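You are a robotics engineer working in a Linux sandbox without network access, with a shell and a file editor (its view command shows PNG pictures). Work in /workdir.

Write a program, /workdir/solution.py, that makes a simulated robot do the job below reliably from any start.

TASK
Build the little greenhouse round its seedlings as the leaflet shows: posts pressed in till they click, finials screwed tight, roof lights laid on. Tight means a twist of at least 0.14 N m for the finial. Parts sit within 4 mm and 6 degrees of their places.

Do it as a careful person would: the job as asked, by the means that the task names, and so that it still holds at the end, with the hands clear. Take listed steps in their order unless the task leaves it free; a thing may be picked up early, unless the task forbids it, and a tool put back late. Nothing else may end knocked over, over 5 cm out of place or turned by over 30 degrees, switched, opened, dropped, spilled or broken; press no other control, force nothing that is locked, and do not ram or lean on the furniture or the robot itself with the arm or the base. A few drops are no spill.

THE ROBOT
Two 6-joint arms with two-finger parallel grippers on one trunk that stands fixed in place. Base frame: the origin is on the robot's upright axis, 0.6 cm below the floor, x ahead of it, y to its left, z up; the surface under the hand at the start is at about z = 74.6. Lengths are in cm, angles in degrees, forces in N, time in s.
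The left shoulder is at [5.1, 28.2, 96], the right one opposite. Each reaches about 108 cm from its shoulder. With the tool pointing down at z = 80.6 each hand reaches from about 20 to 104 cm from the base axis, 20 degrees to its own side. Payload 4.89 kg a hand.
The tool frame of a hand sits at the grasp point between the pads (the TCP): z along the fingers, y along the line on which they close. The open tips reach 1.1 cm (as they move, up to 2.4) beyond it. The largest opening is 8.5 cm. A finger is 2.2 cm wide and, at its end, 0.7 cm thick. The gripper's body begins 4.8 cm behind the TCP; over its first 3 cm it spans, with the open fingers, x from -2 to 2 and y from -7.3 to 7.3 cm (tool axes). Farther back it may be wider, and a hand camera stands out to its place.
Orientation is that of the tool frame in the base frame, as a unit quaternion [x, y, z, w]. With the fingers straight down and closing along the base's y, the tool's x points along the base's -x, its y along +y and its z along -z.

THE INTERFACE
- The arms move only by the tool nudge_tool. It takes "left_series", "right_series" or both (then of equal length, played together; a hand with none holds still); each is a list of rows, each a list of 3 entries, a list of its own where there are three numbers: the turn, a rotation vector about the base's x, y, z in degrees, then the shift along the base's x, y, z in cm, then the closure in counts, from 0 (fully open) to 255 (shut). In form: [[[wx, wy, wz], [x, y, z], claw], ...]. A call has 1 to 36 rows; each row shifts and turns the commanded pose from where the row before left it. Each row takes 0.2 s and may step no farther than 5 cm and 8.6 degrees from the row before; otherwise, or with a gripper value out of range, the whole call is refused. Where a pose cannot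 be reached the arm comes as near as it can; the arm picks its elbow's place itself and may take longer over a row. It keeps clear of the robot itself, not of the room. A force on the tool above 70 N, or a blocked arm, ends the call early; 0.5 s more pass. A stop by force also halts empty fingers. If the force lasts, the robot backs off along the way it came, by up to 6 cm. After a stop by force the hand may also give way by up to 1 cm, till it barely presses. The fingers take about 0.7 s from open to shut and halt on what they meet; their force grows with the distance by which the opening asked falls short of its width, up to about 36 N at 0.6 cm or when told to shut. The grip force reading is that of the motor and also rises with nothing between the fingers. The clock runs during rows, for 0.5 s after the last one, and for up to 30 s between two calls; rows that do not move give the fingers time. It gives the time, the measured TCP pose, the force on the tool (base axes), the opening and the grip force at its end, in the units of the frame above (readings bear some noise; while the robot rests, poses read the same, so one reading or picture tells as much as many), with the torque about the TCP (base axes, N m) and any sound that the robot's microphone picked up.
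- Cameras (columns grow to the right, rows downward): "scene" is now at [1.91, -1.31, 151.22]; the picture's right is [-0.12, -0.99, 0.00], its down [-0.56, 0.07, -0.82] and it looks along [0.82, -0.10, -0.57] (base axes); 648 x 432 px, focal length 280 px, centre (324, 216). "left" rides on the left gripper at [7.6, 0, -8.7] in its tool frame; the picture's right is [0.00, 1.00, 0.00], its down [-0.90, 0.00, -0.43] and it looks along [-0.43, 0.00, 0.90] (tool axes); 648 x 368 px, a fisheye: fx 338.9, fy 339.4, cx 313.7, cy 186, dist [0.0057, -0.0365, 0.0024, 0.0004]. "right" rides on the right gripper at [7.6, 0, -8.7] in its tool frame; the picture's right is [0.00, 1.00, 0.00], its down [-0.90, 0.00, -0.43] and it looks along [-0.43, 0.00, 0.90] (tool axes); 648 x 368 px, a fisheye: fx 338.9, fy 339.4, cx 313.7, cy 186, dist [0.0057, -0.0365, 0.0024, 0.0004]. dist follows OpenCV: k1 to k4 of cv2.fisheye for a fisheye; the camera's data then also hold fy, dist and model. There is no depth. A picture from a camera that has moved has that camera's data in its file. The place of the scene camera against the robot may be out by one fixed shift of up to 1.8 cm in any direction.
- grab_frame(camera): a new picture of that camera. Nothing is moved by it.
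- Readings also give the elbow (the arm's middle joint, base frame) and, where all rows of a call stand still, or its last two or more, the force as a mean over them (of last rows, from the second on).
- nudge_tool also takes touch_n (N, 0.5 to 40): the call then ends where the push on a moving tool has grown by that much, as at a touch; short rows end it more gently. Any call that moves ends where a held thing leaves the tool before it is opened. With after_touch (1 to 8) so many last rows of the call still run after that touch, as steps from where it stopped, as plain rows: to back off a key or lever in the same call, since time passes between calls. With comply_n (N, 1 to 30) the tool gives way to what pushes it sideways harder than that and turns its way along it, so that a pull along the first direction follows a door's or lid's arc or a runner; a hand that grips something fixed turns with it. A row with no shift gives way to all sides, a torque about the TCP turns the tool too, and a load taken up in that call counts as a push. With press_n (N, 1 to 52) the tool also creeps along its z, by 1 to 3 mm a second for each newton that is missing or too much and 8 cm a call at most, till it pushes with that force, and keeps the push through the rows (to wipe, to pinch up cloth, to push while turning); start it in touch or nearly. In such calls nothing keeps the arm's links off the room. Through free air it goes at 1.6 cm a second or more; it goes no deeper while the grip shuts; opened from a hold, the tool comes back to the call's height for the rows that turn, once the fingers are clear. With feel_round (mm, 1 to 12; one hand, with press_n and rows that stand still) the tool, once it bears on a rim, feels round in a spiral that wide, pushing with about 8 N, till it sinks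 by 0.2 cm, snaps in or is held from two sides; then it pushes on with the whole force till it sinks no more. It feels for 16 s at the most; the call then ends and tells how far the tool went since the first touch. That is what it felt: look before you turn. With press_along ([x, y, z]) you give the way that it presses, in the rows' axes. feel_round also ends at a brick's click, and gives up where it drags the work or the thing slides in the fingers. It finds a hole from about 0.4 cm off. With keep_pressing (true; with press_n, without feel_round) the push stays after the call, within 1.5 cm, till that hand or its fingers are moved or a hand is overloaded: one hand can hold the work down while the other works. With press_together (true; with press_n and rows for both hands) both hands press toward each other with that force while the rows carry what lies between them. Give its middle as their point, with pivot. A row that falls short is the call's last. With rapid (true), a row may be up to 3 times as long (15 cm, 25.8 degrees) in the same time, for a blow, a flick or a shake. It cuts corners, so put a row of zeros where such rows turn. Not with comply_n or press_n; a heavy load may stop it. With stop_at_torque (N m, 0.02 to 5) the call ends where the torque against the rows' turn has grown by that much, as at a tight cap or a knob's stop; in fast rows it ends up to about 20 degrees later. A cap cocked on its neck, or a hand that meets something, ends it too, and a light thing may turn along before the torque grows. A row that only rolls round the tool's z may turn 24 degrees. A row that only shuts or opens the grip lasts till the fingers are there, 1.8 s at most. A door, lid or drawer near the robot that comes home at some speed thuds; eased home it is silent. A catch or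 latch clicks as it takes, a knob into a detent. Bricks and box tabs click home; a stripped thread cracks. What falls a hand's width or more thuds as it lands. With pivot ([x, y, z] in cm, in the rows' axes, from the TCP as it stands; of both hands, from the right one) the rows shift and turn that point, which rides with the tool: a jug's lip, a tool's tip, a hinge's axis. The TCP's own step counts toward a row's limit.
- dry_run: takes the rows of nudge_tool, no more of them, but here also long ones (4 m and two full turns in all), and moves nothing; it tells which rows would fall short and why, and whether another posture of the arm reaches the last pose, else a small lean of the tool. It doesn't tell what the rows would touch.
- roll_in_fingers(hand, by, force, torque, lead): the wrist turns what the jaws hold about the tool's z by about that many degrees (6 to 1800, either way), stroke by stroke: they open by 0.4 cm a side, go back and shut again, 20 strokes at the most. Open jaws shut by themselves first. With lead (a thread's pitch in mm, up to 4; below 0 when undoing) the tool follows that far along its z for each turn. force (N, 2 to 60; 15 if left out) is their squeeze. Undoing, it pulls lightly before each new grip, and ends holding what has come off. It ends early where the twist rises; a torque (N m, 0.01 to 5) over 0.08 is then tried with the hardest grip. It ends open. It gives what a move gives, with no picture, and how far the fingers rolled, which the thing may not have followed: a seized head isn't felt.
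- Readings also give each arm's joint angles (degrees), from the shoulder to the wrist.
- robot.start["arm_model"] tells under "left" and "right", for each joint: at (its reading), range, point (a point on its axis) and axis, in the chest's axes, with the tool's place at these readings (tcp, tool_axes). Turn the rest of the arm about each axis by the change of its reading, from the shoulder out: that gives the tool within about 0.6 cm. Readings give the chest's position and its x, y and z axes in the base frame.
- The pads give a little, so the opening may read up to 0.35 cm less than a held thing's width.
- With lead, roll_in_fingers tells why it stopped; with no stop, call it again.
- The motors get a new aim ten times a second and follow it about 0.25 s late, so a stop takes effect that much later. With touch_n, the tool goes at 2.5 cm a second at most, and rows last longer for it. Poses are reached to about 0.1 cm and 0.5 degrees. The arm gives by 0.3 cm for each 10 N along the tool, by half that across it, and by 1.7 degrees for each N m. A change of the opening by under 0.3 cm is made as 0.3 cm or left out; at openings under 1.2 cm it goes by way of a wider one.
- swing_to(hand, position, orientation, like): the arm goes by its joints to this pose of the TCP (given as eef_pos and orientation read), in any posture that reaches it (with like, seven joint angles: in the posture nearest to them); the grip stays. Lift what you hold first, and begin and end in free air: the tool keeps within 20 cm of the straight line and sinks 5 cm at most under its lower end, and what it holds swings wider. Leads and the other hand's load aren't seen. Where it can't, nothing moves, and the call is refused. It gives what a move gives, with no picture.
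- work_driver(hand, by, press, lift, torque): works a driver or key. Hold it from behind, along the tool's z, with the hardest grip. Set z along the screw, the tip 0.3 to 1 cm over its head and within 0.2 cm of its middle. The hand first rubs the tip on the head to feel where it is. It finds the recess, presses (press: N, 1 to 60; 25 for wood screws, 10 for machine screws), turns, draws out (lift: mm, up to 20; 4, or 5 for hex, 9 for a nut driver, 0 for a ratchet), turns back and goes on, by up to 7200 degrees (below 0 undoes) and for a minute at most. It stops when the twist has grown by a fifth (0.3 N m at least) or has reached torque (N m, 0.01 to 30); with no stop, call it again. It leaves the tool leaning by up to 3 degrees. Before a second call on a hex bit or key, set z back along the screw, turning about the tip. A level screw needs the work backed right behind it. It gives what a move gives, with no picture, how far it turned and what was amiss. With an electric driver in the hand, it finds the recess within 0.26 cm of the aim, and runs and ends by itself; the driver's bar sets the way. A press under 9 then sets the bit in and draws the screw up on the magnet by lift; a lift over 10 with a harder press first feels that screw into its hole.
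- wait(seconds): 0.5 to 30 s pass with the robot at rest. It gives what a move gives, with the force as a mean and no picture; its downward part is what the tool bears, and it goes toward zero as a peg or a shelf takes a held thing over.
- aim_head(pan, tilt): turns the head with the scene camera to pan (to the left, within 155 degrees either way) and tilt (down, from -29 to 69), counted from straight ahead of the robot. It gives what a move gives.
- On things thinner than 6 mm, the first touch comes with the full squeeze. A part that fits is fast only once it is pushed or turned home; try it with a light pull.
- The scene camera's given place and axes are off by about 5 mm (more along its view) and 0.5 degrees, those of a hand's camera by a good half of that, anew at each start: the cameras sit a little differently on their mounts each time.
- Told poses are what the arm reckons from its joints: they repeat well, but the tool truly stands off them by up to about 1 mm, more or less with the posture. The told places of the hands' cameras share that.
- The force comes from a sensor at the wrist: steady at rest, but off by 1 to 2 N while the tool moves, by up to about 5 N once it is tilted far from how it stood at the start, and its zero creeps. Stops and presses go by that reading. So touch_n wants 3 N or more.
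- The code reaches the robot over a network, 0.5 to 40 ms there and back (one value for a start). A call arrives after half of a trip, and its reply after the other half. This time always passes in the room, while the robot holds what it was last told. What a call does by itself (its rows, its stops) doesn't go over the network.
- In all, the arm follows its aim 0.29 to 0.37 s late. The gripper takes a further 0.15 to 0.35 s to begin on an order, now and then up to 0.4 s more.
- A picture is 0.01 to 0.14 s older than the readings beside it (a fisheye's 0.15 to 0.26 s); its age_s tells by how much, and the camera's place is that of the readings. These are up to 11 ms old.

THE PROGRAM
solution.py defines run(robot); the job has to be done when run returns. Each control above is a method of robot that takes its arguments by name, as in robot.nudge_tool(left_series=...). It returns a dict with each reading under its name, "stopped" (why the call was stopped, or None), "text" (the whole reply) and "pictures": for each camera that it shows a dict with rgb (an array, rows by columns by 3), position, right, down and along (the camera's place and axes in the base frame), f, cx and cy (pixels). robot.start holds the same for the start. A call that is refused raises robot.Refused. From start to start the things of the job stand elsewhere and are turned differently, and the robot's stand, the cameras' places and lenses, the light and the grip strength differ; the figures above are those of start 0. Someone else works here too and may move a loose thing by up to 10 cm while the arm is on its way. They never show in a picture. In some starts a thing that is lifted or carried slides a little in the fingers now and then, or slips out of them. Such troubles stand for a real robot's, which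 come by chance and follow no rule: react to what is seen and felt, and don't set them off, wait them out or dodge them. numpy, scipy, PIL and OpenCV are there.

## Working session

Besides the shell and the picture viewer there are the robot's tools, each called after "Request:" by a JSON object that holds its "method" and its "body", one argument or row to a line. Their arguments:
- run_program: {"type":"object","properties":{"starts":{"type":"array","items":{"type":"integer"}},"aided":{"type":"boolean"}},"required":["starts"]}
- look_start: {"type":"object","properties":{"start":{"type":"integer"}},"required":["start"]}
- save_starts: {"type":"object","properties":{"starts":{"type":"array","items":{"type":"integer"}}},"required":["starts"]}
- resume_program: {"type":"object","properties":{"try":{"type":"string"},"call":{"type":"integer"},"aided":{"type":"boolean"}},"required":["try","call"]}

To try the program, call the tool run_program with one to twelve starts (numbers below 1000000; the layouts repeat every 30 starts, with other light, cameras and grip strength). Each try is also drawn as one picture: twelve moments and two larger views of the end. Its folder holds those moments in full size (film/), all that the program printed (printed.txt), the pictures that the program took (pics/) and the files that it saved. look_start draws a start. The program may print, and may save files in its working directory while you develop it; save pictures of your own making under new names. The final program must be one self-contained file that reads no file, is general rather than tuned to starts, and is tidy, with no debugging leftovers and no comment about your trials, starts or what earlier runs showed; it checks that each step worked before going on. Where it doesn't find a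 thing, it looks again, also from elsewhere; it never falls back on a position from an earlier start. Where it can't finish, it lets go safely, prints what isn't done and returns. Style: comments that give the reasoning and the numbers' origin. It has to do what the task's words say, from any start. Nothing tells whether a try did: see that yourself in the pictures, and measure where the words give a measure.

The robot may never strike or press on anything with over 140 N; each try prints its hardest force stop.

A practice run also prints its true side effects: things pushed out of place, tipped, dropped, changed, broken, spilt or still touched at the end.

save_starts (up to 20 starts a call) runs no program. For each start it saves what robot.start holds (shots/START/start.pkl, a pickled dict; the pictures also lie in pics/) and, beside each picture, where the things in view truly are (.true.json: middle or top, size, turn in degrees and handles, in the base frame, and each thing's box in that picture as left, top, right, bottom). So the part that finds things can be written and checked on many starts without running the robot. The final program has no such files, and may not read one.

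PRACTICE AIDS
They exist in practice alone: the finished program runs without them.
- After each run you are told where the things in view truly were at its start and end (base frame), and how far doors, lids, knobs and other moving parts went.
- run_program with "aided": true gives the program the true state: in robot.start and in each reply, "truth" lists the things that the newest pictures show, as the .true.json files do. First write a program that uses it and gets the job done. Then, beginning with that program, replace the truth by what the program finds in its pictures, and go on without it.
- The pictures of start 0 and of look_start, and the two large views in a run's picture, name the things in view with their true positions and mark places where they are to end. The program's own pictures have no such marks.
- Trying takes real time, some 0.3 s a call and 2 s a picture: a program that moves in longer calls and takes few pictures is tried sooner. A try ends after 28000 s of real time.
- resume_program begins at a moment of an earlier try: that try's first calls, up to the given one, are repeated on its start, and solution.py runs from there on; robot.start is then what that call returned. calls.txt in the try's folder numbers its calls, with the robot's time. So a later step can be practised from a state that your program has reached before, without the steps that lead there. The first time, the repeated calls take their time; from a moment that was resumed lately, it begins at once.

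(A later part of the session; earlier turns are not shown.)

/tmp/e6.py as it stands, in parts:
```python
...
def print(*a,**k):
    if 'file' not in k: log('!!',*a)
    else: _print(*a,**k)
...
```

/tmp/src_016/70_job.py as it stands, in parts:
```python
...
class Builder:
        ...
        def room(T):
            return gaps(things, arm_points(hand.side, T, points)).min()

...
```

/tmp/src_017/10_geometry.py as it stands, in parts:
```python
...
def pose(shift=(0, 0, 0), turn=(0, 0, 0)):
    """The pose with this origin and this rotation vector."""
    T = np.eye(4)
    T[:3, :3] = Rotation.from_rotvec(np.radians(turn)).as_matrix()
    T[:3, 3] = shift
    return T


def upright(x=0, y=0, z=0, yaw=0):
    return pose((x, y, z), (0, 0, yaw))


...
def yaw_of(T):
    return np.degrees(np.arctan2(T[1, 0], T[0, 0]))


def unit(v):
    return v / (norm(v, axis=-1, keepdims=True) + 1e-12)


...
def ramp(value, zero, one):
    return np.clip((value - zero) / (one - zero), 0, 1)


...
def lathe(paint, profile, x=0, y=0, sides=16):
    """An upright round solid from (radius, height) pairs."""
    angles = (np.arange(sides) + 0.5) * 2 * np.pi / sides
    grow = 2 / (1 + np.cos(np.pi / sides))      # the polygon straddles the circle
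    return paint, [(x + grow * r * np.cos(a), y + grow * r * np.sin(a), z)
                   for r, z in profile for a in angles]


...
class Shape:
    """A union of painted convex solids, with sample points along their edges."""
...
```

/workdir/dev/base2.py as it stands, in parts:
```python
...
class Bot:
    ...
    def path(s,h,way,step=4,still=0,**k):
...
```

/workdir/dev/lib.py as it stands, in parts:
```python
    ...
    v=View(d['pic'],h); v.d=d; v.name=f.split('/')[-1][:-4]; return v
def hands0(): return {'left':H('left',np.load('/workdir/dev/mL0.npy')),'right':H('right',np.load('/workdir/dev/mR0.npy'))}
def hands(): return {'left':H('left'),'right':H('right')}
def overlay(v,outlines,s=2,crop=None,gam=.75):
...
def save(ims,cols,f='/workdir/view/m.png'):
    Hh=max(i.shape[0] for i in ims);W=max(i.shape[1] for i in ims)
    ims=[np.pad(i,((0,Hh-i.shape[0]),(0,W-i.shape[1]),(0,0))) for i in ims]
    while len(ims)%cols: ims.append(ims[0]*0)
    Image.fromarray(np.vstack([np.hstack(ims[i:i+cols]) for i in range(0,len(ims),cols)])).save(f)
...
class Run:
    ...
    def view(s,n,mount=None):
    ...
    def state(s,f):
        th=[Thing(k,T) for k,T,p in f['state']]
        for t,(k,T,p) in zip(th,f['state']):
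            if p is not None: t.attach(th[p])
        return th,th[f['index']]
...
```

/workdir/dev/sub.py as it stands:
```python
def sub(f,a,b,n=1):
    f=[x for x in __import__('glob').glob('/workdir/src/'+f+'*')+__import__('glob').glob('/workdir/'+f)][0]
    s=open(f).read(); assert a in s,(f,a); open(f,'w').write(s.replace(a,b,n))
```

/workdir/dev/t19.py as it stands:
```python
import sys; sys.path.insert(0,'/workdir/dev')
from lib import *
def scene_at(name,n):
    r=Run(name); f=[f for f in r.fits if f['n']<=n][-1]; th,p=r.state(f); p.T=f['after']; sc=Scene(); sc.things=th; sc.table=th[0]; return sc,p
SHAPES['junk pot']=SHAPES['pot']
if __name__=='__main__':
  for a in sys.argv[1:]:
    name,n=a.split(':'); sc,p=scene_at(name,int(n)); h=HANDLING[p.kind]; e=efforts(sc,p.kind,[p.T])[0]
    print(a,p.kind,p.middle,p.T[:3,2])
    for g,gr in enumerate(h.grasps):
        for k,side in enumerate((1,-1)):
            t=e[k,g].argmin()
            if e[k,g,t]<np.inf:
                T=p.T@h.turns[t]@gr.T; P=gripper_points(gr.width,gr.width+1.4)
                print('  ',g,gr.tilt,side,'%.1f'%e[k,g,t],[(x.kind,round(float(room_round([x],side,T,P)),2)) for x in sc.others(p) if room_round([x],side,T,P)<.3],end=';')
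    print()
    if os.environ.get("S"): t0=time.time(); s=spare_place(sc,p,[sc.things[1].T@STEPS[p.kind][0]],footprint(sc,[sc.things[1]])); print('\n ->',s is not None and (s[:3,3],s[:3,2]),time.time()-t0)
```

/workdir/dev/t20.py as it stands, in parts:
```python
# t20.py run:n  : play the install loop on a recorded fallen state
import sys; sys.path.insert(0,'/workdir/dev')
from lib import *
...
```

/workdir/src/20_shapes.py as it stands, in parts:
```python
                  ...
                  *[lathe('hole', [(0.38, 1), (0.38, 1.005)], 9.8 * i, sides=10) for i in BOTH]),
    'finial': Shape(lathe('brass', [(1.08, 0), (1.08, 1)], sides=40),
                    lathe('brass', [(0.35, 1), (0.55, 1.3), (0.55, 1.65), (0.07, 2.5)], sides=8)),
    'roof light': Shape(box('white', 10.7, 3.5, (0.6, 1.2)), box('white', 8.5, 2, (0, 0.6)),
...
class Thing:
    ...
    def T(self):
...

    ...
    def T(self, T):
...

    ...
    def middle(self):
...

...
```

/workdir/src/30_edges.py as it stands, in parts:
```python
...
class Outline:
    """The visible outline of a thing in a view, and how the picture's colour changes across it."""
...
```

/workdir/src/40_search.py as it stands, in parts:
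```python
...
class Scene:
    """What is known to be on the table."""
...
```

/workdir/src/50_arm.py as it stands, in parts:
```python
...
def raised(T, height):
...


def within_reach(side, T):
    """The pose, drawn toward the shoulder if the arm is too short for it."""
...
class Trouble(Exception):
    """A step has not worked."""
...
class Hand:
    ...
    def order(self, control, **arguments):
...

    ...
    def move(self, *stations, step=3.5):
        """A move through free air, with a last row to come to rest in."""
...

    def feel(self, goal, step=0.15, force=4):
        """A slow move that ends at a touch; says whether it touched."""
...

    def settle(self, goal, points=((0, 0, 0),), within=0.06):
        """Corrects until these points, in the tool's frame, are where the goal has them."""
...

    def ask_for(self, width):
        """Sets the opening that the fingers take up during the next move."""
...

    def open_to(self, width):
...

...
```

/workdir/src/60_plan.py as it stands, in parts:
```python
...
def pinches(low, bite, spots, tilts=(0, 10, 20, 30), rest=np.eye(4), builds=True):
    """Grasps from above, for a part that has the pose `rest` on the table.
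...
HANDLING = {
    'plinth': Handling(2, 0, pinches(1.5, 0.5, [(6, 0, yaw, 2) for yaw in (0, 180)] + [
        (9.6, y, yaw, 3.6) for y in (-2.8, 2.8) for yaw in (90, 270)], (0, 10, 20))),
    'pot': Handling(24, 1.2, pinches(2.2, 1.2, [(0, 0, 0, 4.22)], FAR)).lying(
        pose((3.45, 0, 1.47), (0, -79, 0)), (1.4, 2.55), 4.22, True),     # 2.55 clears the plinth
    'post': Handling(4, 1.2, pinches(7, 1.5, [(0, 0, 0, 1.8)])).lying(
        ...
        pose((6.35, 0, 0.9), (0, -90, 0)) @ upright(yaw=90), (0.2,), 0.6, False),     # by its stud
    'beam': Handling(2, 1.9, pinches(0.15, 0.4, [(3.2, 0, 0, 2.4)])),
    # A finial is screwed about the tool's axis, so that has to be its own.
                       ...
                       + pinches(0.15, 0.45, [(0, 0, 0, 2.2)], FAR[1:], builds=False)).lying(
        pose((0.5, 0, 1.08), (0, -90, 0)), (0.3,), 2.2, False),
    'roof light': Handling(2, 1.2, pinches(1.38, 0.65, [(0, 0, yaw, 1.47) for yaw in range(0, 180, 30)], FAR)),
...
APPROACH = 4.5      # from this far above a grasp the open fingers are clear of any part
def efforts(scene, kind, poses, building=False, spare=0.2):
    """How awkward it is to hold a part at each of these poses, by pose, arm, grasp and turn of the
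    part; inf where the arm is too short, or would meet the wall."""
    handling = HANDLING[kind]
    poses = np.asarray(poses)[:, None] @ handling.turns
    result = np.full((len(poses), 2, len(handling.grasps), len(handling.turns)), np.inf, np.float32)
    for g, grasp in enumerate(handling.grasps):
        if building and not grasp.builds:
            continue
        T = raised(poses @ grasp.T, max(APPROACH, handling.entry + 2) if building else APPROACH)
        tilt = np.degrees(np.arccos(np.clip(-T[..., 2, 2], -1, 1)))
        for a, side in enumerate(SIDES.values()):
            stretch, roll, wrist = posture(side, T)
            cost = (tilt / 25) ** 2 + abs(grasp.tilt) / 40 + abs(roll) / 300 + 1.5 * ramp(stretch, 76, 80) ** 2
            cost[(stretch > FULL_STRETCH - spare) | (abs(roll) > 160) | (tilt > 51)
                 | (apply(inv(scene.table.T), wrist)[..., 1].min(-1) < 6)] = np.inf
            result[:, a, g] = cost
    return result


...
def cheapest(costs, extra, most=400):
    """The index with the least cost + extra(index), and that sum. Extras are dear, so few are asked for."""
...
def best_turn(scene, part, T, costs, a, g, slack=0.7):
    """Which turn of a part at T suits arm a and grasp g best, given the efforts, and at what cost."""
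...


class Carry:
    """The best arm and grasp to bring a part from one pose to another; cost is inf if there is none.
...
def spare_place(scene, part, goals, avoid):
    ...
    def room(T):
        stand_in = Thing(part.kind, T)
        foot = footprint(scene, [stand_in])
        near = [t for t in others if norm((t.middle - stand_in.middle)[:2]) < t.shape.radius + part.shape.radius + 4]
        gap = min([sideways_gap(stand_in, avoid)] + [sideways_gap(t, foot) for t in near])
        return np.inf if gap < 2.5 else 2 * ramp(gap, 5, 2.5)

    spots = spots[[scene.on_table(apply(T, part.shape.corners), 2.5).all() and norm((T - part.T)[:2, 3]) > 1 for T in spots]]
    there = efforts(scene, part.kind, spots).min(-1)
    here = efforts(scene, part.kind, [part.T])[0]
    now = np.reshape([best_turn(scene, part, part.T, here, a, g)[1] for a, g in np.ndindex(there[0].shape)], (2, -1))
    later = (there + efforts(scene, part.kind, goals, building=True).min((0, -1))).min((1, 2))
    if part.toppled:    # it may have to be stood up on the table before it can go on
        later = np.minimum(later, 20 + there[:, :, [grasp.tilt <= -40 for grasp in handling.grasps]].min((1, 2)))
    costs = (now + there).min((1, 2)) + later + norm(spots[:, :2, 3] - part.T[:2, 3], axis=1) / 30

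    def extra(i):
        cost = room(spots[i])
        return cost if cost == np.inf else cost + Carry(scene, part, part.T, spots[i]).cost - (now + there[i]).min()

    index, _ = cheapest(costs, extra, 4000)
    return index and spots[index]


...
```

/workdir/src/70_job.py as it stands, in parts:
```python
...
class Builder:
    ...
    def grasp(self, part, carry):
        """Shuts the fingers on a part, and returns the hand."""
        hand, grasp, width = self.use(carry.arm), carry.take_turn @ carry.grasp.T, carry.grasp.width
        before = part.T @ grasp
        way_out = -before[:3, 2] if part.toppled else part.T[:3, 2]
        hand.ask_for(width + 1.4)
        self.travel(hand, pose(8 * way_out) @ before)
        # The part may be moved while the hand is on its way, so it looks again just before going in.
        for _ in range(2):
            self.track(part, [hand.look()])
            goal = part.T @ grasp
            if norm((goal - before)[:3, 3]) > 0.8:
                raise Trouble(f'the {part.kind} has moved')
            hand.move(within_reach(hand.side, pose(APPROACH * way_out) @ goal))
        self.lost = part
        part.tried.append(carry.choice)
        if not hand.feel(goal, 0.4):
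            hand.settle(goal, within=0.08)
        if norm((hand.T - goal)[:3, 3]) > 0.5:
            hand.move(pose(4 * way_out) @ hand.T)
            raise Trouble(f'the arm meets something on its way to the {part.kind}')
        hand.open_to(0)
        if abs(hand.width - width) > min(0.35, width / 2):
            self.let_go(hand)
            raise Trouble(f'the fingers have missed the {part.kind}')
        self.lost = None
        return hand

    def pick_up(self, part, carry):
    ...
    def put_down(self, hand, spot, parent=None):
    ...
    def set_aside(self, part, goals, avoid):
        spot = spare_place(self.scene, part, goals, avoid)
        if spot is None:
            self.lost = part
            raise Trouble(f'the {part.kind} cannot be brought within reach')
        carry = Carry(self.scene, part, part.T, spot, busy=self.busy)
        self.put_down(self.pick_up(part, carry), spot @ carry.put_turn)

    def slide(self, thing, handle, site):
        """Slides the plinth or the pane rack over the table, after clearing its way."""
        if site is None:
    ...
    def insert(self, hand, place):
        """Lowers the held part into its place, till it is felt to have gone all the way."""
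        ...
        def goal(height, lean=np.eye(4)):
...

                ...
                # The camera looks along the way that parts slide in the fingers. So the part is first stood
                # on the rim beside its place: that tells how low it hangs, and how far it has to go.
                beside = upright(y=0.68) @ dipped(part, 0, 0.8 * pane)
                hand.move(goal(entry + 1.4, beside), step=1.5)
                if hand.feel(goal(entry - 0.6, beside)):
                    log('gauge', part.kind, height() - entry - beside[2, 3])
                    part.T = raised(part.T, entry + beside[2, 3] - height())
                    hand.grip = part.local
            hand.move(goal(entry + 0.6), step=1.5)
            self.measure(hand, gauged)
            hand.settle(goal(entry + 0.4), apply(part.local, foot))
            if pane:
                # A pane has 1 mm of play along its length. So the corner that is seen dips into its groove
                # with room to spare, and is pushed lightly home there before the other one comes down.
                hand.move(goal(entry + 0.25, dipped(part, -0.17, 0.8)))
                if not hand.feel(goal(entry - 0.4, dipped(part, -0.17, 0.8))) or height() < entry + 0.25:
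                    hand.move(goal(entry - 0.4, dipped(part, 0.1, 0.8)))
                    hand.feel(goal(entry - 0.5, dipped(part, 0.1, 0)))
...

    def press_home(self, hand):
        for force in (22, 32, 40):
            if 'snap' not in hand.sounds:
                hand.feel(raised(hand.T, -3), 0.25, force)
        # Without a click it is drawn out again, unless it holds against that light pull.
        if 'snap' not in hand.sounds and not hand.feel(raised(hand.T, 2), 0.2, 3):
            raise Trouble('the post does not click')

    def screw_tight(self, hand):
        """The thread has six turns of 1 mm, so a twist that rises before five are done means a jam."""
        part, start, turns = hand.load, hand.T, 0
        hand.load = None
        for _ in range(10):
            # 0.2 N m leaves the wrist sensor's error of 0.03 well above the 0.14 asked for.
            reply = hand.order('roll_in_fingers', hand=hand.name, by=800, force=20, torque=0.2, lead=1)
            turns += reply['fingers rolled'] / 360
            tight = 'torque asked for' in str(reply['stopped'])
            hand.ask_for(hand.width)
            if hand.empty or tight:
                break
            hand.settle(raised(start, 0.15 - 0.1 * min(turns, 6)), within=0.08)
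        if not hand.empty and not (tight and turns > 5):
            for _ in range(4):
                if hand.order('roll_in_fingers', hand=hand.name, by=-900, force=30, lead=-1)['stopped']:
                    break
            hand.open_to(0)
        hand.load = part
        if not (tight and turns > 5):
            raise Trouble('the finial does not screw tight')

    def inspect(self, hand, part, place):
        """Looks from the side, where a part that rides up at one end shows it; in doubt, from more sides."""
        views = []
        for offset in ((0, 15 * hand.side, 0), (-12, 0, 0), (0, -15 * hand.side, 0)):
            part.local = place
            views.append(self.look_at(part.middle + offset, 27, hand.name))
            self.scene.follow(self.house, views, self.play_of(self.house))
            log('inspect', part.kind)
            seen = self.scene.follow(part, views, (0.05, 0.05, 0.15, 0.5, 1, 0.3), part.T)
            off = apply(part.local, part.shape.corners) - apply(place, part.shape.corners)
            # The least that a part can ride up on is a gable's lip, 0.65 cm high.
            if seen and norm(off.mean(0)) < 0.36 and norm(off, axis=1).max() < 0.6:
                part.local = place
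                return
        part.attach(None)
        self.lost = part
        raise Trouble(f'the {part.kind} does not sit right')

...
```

```bash
cd /workdir && cat > /tmp/p.py <<'EOF'
import sys; sys.path.insert(0,'/workdir/dev')
from sub import sub
sub('20','''    'finial': Shape(lathe('brass', [(1.08, 0), (1.08, 1)], sides=40),
                    lathe('brass', [(0.35, 1), (0.55, 1.3), (0.55, 1.65), (0.07, 2.5)], sides=8)),''',
'''    'finial': Shape(lathe('brass', [(0.85, 0), (0.85, 0.3)]), lathe('brass', [(1.08, 0.3), (1.08, 1.3)], sides=40),
                    lathe('brass', [(0.6, 1.3), (0.35, 1.65)], sides=8),
                    lathe('brass', [(0.35, 1.65), (0.52, 2.05), (0.07, 2.8)], sides=8)),''')
sub('70','''        way_out = -before[:3, 2] if part.toppled else part.T[:3, 2]
''','''        way_out = unit((0, 0, 1) - before[2, 1] * before[:3, 1])     # upward between the pads
        part.tried.append(carry.choice)
''')
sub('70','''        self.lost = part
        part.tried.append(carry.choice)
''','''        self.lost = part
''')
sub('70','''            hand.move(goal(entry + 0.6), step=1.5)
''','''            # A gable would hide both its posts from the camera if it were right over them.
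            hand.move(goal(entry + 0.6, upright(y=2.4 * (part.kind == 'gable'))), step=1.5)
''')
s=open('/workdir/src/70_job.py').read()
a=s.index('    def press_home'); b=s.index('    def inspect')
sub('70',s[a:b],'''    def press_home(self, hand):
        for force in (22, 32, 40):
            if 'snap' not in hand.sounds and not hand.feel(raised(hand.T, -3.5), 0.25, force):
                break       # it gives way in the fingers
        if 'snap' not in hand.sounds:
            hand.move(within_reach(hand.side, raised(hand.T, APPROACH)), step=1)
            raise Trouble('the post does not click')

    def screw_tight(self, hand):
        """The thread has six turns of 1 mm, so a twist that rises before five are done means a jam."""
        part, start, turns = hand.load, hand.T, 0
        hand.load = None    # the fingers open between the strokes
        for _ in range(6):
            # 0.2 N m leaves the wrist sensor's error of 0.03 well above the 0.14 asked for.
            reply = hand.order('roll_in_fingers', hand=hand.name, by=800, force=20, torque=0.2, lead=1)
            turns += reply['fingers rolled'] / 360
            tight = 'torque asked for' in str(reply['stopped'])
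            if hand.width < 1.6:    # the bare stud is 0.6 cm thick
                hand.open_to(3)
                hand.load, hand.origin = part, None
                raise Trouble('the finial has fallen off')
            hand.ask_for(hand.width)
            if tight:
                break
            hand.settle(raised(start, 0.15 - 0.1 * min(turns, 6)), within=0.08)
        if not (tight and turns > 5):
            for _ in range(4):
                if hand.order('roll_in_fingers', hand=hand.name, by=-900, force=30, lead=-1)['stopped']:
                    break
            hand.open_to(0)
        hand.load = part
        if not (tight and turns > 5):
            raise Trouble('the finial does not screw tight')

''')
sub('60','''pinches(0.15, 0.4, [(3.2, 0, 0, 2.4)])),''','''pinches(0.15, 0.4, [(3.2, 0, 0, 2.4)]) + pinches(
        0.3, 0.4, [(x, 0, 0, 2.4) for x in (-10, -6.5, -3.2, 0, 6.5, 10)], (0, 20), builds=False)),''')
sub('60','''abs(roll) / 300 + 1.5 * ramp(stretch, 76, 80) ** 2
''','''abs(roll) / 300 + 1.5 * ramp(stretch, 76, 80) ** 2
            cost += not grasp.builds
''')
sub('60','''pose((0.5, 0, 1.08), (0, -90, 0)), (0.3,), 2.2, False),''','''pose((0.67, 0, 1.61), (0, -123, 0)), (0.3, 1.3), 2.2, False),''')
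sub('60','''SLOPE = ''','''# The hand can't turn a finial over that far above the table, but let go at 30 degrees it rights itself.
HANDLING['finial'].rests += [upright(yaw=yaw) @ pose((0, 0, 0.42), (0, -30, 0)) for yaw in range(0, 360, 45)]
SLOPE = ''')
sub('70','''        self.put_down(self.pick_up(part, carry), spot @ carry.put_turn)
''','''        self.put_down(self.pick_up(part, carry), spot @ carry.put_turn)
        if not part.toppled:
            part.T = upright(*spot[:2, 3], self.scene.level, yaw_of(part.T))
''')
sub('60','''    later = (there + efforts(scene, part.kind, goals, building=True).min((0, -1))).min((1, 2))
    if part.toppled:    # it may have to be stood up on the table before it can go on
        later = np.minimum(later, 20 + there[:, :, [grasp.tilt <= -40 for grasp in handling.grasps]].min((1, 2)))
    costs = (now + there).min((1, 2)) + later + norm(spots[:, :2, 3] - part.T[:2, 3], axis=1) / 30

    def extra(i):
        cost = room(spots[i])
        return cost if cost == np.inf else cost + Carry(scene, part, part.T, spots[i]).cost - (now + there[i]).min()
''','''    later = efforts(scene, part.kind, goals, building=True).min((0, -1))
    if part.toppled and not racked:     # it may have to be stood up on the table before it can go on
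        later = np.minimum(later, [20 if grasp.tilt <= -40 else np.inf for grasp in handling.grasps])
    costs = (now + there).min((1, 2)) + (there + later).min((1, 2))

    def extra(i):
        cost = room(spots[i]) - costs[i]
        for other in (now, later):
            if cost < np.inf:
                cost += cheapest(other + there[i], lambda a, g: best_turn(
                    scene, part, spots[i], turned[i], a, g)[1] - there[i, a, g])[1]
        return cost
''')
sub('60','''    there = efforts(scene, part.kind, spots).min(-1)
''','''    turned = efforts(scene, part.kind, spots)
    there = turned.min(-1)
''')
sub('60','''    index, _ = cheapest(costs, extra, 4000)''','''    index, _ = cheapest(costs + norm(spots[:, :2, 3] - part.T[:2, 3], axis=1) / 30, extra, 4000)''')
sub('dev/t20.py',"f.T=s\n","f.T=s if s[2,2]<.7 else upright(*s[:2,3],sc.level,yaw_of(s))\n")
sub('dev/t19.py',"f=[f for f in r.fits if f['n']<=n][-1];","f=[f for f in r.fits if f['n']<=n][-1]; f=max([g for g in r.fits if g['n']==f['n'] and g['index']==f['index']],key=lambda g:g['share']);")
EOF
python /tmp/p.py; cat > dev/t27.py <<'EOF'
# finial attitude test: run:n (first of three close views)
import sys; sys.path.insert(0,'/workdir/dev')
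import lib
from lib import *
ims=[]
for a in sys.argv[1:]:
    name,n=a.split(':'); r=Run(name.replace('/','_start')); n=int(n)
    fs=[f for f in r.fits if f['n']<=n and len(f['ns'])==3 and f['state'][f['index']][0]=='finial']; f=max([f for f in fs if f['n']==fs[-1]['n']],key=lambda f:f['share'])
    th,p=r.state(f); sc=Scene(); sc.things=th; sc.table=th[0]; V=[r.view(k) for k in f['ns']]; print(a,'d %.0f'%norm(V[0].T[:3,3]-f['after'][:3,3]),end=' ')
    for seek in (sc.seek,sc.seek_fallen):
        p.T=f['after']; L=[]; lib.log=lambda *a: L.append(a); seek(p,V,3); b=max(L,key=lambda a:a[2]*a[3],default=[0]*4)
        print('| %.2f %.2f tilt %.0f z %.1f'%(b[2],b[3],np.degrees(np.arccos(p.T[2,2]*.99999)),p.middle[2]-sc.level),end=' ')
    print(); ims+=[overlay(v,[Outline(v,p,th,4)],1,(200,200)) for v in V]
save(ims,6)
EOF
python dev/t27.py 019/2:331 019/2:350 019/2:405 019/2:439 019/13:501 019/13:538 019/11:304 019/8:385 019/8:431 019/10:336
```

```text
019/2:331 d 45 | 0.86 0.87 tilt 0 z 1.4 | 0.04 0.84 tilt 0 z 1.4 
019/2:350 d 44 | 0.84 0.91 tilt 0 z 1.4 | 0.02 0.84 tilt 0 z 1.4 
019/2:405 d 26 | 0.90 0.70 tilt 0 z 1.4 | 0.20 0.82 tilt 131 z 0.7 
019/2:439 d 26 | 0.28 0.65 tilt 0 z 1.4 | 0.06 0.62 tilt 0 z 1.4 
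019/13:501 d 25 | 0.90 0.63 tilt 0 z 1.4 | 0.37 0.81 tilt 26 z 1.5 
019/13:538 d 25 | 0.89 0.72 tilt 0 z 1.4 | 0.21 0.79 tilt 10 z 1.3 
019/11:304 d 25 | 0.99 0.67 tilt 0 z 1.4 | 0.52 0.87 tilt 13 z 1.7 
019/8:385 d 45 | 0.90 0.84 tilt 0 z 1.4 | 0.37 0.88 tilt 17 z 1.5 
019/8:431 d 44 | 0.61 0.81 tilt 0 z 1.4 | 0.35 0.90 tilt 26 z 1.6 
019/10:336 d 26 | 0.94 0.72 tilt 0 z 1.4 | 0.51 0.90 tilt 17 z 1.6 
```

View /workdir/view/m.png

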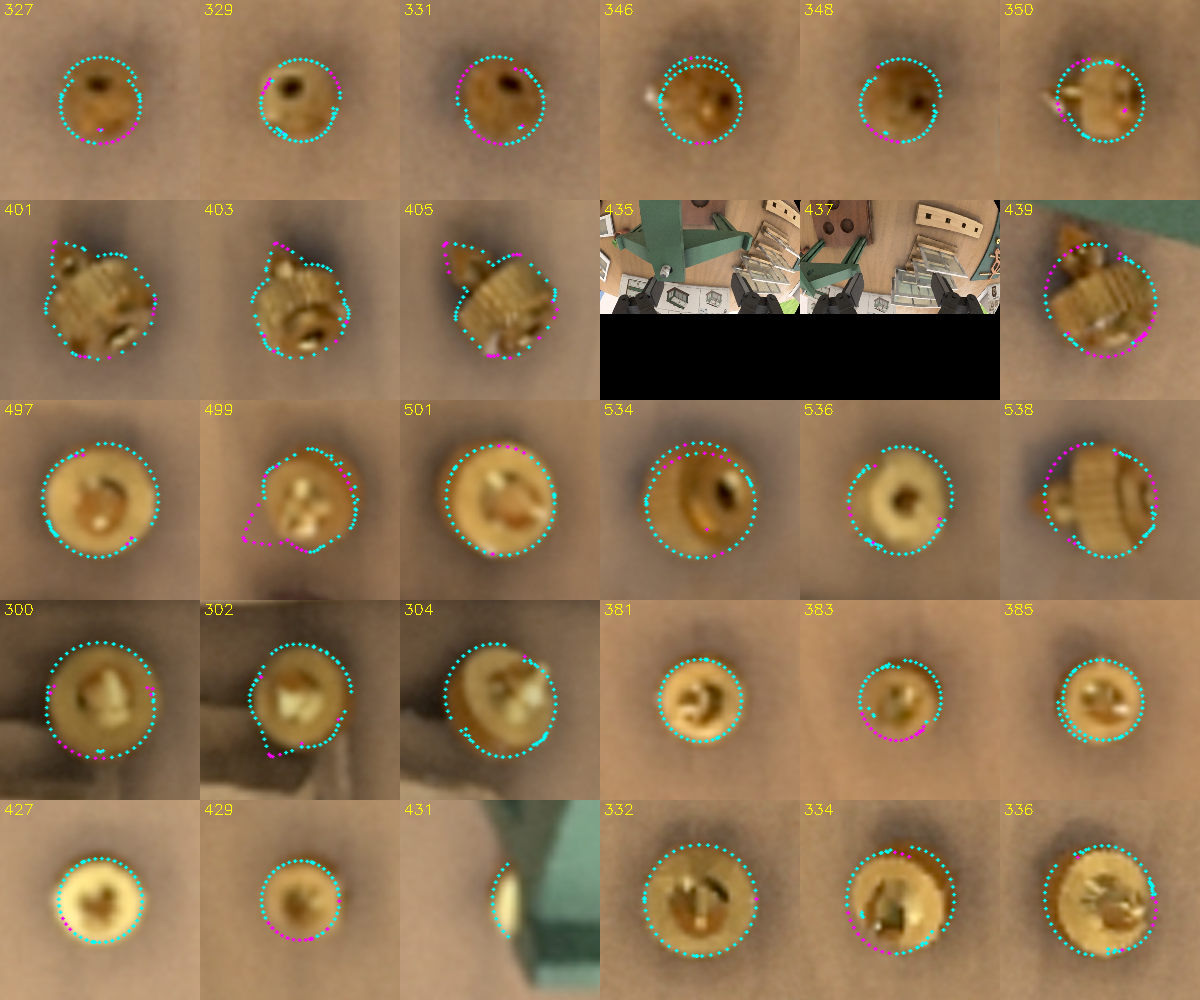

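```bash
cd /workdir && wc -l src/*.py && cat src/00_head.py src/10_geometry.py src/20_shapes.py
```

```text
   14 src/00_head.py
   98 src/10_geometry.py
  142 src/20_shapes.py
  171 src/30_edges.py
   64 src/35_fallen.py
  189 src/40_search.py
  160 src/50_arm.py
  314 src/60_plan.py
  486 src/70_job.py
 1638 total
"""Builds the little greenhouse round its seedlings.

Lengths are in cm, angles in degrees; poses are 4x4 matrices.
"""
import contextlib
import itertools

import cv2
import numpy as np
from numpy.linalg import inv, norm
from scipy import ndimage
from scipy.spatial import ConvexHull
from scipy.spatial.transform import Rotation


# ---------------------------------------------------------------- geometry

def pose(shift=(0, 0, 0), turn=(0, 0, 0)):
    """The pose with this origin and this rotation vector."""
    T = np.eye(4)
    T[:3, :3] = Rotation.from_rotvec(np.radians(turn)).as_matrix()
    T[:3, 3] = shift
    return T


def upright(x=0, y=0, z=0, yaw=0):
    return pose((x, y, z), (0, 0, yaw))


def apply(T, points):
    return np.asarray(points) @ T[:3, :3].T + T[:3, 3]


def turn_of(T):
    return np.degrees(Rotation.from_matrix(T[:3, :3]).as_rotvec())


def yaw_of(T):
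    return np.degrees(np.arctan2(T[1, 0], T[0, 0]))


def unit(v):
    return v / (norm(v, axis=-1, keepdims=True) + 1e-12)


def dot(a, b):
    return (a * b).sum(-1)


def ramp(value, zero, one):
    return np.clip((value - zero) / (one - zero), 0, 1)


def box(paint, *spans):
    """A span is a pair of limits or half a width."""
    return paint, list(itertools.product(*[s if np.ndim(s) else (-s, s) for s in spans]))


def lathe(paint, profile, x=0, y=0, sides=16):
    """An upright round solid from (radius, height) pairs."""
    angles = (np.arange(sides) + 0.5) * 2 * np.pi / sides
    grow = 2 / (1 + np.cos(np.pi / sides))      # the polygon straddles the circle
    return paint, [(x + grow * r * np.cos(a), y + grow * r * np.sin(a), z)
                   for r, z in profile for a in angles]


def slab(paint, outline, half):
    """An outline in x and z, drawn out along y."""
    return paint, [(x, y, z) for x, z in outline for y in (-half, half)]


class Shape:
    """A union of painted convex solids, with sample points along their edges."""

    def __init__(self, *solids, spacing=0.3):
        planes, edges, self.starts = [], [], []
        self.paints = np.array([PAINTS.index(paint) for paint, _ in solids])
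        self.corners = np.vstack([points for _, points in solids]).astype(float)
        self.middle = (self.corners.min(0) + self.corners.max(0)) / 2
        self.radius = norm(self.corners - self.middle, axis=1).max()
        for paint, (_, points) in zip(self.paints, solids):
            hull = ConvexHull(points)
            self.starts.append(len(planes))
            planes += list(np.unique(hull.equations.round(6), axis=0))
            for i, j in ((i, j) for i, near in enumerate(hull.neighbors) for j in near if i < j):
                one, other = hull.equations[[i, j], :3]
                if one @ other < 0.9999:
                    a, b = hull.points[np.intersect1d(hull.simplices[i], hull.simplices[j])]
                    count = round(np.interp(norm(b - a) / spacing, (1, 12, 72), (1, 12, 32)))
                    edges += [[*(a + (b - a) * (k + 1) / (count + 1)), *unit(b - a), *one, *other, paint]
                              for k in range(count)]
        self.planes = np.array(planes, np.float32)
        self.edges = np.array(edges)
        # A thinned-out set of edge points and corners, for keeping clear of other things.
        points = np.vstack([self.corners, self.edges[:, :3]])
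        self.rim = points[np.unique(np.floor(points / 1.1), axis=0, return_index=True)[1]]

    def cast(self, origin, rays):
        """The distance to the first hit of each ray (inf for a miss), and the paint there."""
        slope = rays.astype(np.float32) @ self.planes[:, :3].T + np.float32(1e-12)
        depth = -(self.planes @ [*origin, 1]).astype(np.float32) / slope
        enter = np.maximum.reduceat(np.where(slope < 0, depth, -np.inf), self.starts, axis=1)
        leave = np.minimum.reduceat(np.where(slope > 0, depth, np.inf), self.starts, axis=1)
        enter[(enter > leave) | (enter < 0)] = np.inf
        return enter.min(1), self.paints[enter.argmin(1)]

    def distance(self, points, down):
        """Roughly how far points lie outside; all that is below a solid counts as inside it."""
        heights = points.astype(np.float32) @ self.planes[:, :3].T + self.planes[:, 3]
        heights[:, self.planes[:, :3] @ down > 0.8] = -np.inf
        return np.maximum.reduceat(heights, self.starts, axis=1).min(1)


# ---------------------------------------------------------------- the kit
# All sizes and colours are measured from the hand cameras' pictures. A part's origin is the
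# middle of the face it stands on, x its length, y its thickness.

# A colour is (log brightness, log red/green, log green/blue): shade changes only the first.
COLOURS = {
    'table': (4.73, 0.27, 0.35), 'wood': (5.0, 0.24, 0.34), 'red': (4.46, 0.37, 0.2), 'dark': (3.5, 0.3, 0.19),
    'green': (4.4, -0.26, 0.23), 'white': (5.39, 0.03, 0.03), 'glass': (4.8, 0.06, 0.12), 'clay': (4.4, 0.51, 0.32),
    'soil': (3.87, 0.18, 0.15), 'brass': (5.0, 0.05, 0.65), 'steel': (5.0, 0.05, 0.08), 'black': (4.0, 0.05, 0.04),
    'hole': (3.3, -0.05, 0.1), 'skirting': (3.8, 0.4, 0.38), 'leaf': (4.6, -0.35, 0.7), 'paper': (5.0, 0.06, 0.1), 'other': (0, 0, 0)}
PAINTS = list(COLOURS)
BOTH = (-1, 1)
SOCKETS = [(9.8 * i, 6.3 * j) for i in BOTH for j in BOTH]
SEATS = [(0, 0)] + [(6 * i, 2.8 * j) for i in BOTH for j in BOTH]
DECK = 2.4                  # top of the plinth
EAVES = DECK + 10           # top of the posts
RIDGE = EAVES + 4.7         # top of the gables


def pane_shape(half):
    return Shape(box('glass', half - 0.005, 0.2, (0, 9.8)), box('white', half, 0.205, (9.79, 9.805)),
                 *[box('white', (i * (half - 0.01), i * half), 0.205, (0, 9.8)) for i in BOTH], spacing=0.15)


SHAPES = {
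    'plinth': Shape(box('skirting', 11.8, 8.3, (0, 0.6)), box('skirting', 11.4, 7.9, (0, DECK - 0.005)),
                    box('red', 11.4, 7.9, (DECK - 0.005, DECK)),
                    *[box('dark', (x - 0.62, x + 0.62), (y - 0.62, y + 0.62), (DECK, DECK + 0.005))
                      for x, y in SOCKETS],
                    *[lathe('dark', [(1.8, DECK), (1.8, DECK + 0.005)], x, y) for x, y in SEATS]),
    'pot': Shape(lathe('clay', [(1.5, 0), (2.0, 3.1)]), lathe('clay', [(2.12, 3.1), (2.12, 4)], sides=24),
                 lathe('soil', [(1.83, 4), (1.83, 4.005)], sides=24),
                 lathe('leaf', [(0.3, 4.6), (1.6, 5.3), (1.2, 6.1)], sides=8)),
    'post': Shape(box('green', 0.5, 0.5, (0, 10)), box('wood', 0.6, 0.6, (-1.2, 0)),
                  *[box('green', (0.27 * i, 0.9 * i), (0.27 * j, 0.9 * j), (0, 10)) for i in BOTH for j in BOTH],
                  lathe('wood', [(0.3, 10), (0.3, 10.8)], sides=10)),
    'long pane': pane_shape(9.25),
    'short pane': pane_shape(5.75),
    'gable': Shape(slab('green', [(i * x, z) for i in BOTH for x, z in ((7.5, 0), (7.5, 1.05), (1.2, 4.7))], 0.9),
                   *[slab('green', [(i * x, z) for x, z in
                                    ((7.4, 0), (7.5, 1.05), (7.85, 1.7), (8.6, 1.3), (8.6, 0))], 0.9) for i in BOTH],
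                   lathe('steel', [(0.3, 4.7), (0.3, 6.6)], sides=10)),
    'beam': Shape(box('green', 11.2, 1.2, (0, 1)),
                  *[lathe('hole', [(0.38, 1), (0.38, 1.005)], 9.8 * i, sides=10) for i in BOTH]),
    'finial': Shape(lathe('brass', [(0.85, 0), (0.85, 0.3)]), lathe('brass', [(1.08, 0.3), (1.08, 1.3)], sides=40),
                    lathe('brass', [(0.6, 1.3), (0.35, 1.65)], sides=8),
                    lathe('brass', [(0.35, 1.65), (0.52, 2.05), (0.07, 2.8)], sides=8)),
    'roof light': Shape(box('white', 10.7, 3.5, (0.6, 1.2)), box('white', 8.5, 2, (0, 0.6)),
                        *[box('glass', (0.82 * i, 8.12 * i), 2.6, (1.2, 1.205)) for i in BOTH],
                        lathe('wood', [(0.72, 1.2), (0.72, 2.8)], sides=12)),
    'post rack': Shape(box('table', 10, 2.2, (0, 1.7))),
    'pane rack': Shape(box('table', 6.5, 9, (0, 0.6)),
                       *[box('table', 6, (y - 1.1, y + 1.1), (0, 2.4)) for y in (-6.75, -2.25, 2.25, 6.75)]),
    # From the middle of its foot; only the lowest strip is looked for.
    'leaflet': Shape(slab('paper', [(0, 0), (1.6, 0), (1.6, 4)], 20.5),
                     slab('other', [(1.6, 0), (1.6, 4), (11, 30), (22, 0)], 21)),
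    # Another kit lies on and beyond this mat, with brass parts of its own.
    'mat': Shape(box('green', 17.2, 13.6, (0, 0.3)), box('other', 15.5, 12, (0, 4))),
    # From the front right corner; a wall stands at that end.
    'table': Shape(box('table', (0, 68), (0, 180), (-3, 0)), box('other', (-40, 90), (-20, -2), (-50, 150)),
                   box('other', (0, 68), (130, 180), (0, 6))),
}
RACKS = {'post rack': [('post', upright(x, 0, 1.7)) for x in (-7.5, -2.5, 2.5, 7.5)],
         'pane rack': [('short pane' if y < 0 else 'long pane', upright(0, y, 0.6)) for y in (-6.75, -2.25, 2.25, 6.75)]}
RACKED = ('post', 'long pane', 'short pane')


def tip_reach(width):
    """How far the finger tips stand beyond the TCP: they swing on links 5.7 cm long."""
    return np.sqrt(5.715 ** 2 - (width / 2 - 0.49) ** 2) - 3.255


def fingers_shape(width):
    """The pads exactly, for they show how the camera sits, and the links behind them roughly."""
    y, z, solids = width / 2, tip_reach(width), []
    for i in BOTH:
        solids += [box('black', 0.97, (i * (y - 0.02), i * (y + 0.79)), (z - 3.6, z - 0.07)),
                   box('other', 0.7, (i * (y + 0.7), i * (y + 1.5)), (z - 4, z - 0.6)),
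                   ('other', [(x, i * b, c) for x in (-1.9, 1.9) for b, c in
                              ((y + 0.6, z - 3.7), (y + 3, z - 3.9), (6.5, -7), (0.6, -7))])]
    return Shape(*solids, spacing=0.2)


class Thing:
    """Something in the room. With a parent (a rack, the plinth, a hand) it moves along with that."""

    def __init__(self, kind, T=None, parent=None, shape=None):
        self.kind, self.parent = kind, parent
        self.local = np.eye(4) if T is None else T
        self.shape = shape or SHAPES[kind]
        self.tried = []     # the arms and grasps that have been used on it

    @property
    def T(self):
        return self.parent.T @ self.local if self.parent else self.local

    @T.setter
    def T(self, T):
        self.local = inv(self.parent.T) @ T if self.parent else T

    @property
    def middle(self):
        return apply(self.T, self.shape.middle)

    @property
    def toppled(self):
        return self.T[2, 2] < 0.7

    def attach(self, parent):
        T = self.T
        self.parent = parent
        self.T = T


def cast(things, origin, rays):
    """The distance and paint of the first thing on each ray."""
    depth, paint = np.full(len(rays), np.inf), np.full(len(rays), PAINTS.index('other'))
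    for thing in things:
        T, shape, toward = thing.T, thing.shape, thing.middle - origin
        near = np.flatnonzero(toward @ toward - (rays @ toward) ** 2 < shape.radius ** 2)
        if len(near):
            hit, hit_paint = shape.cast(apply(inv(T), origin), rays[near] @ T[:3, :3])
            first = hit < depth[near]
            depth[near[first]], paint[near[first]] = hit[first], hit_paint[first]
    return depth, paint


def gaps(things, points, most=3.0):
    """How far each point is from the things, and from the space beneath them."""
    result = np.full(len(points), most)
    for thing in things:
        T, shape = thing.T, thing.shape
        near = np.flatnonzero(norm((points - thing.middle)[:, :2], axis=1) < shape.radius + most)
        if len(near):
            result[near] = np.minimum(result[near], shape.distance(apply(inv(T), points[near]), -T[2, :3]))
    return result


def family(thing, things):
    return [thing] + [t for t in things if t.parent is thing]
```

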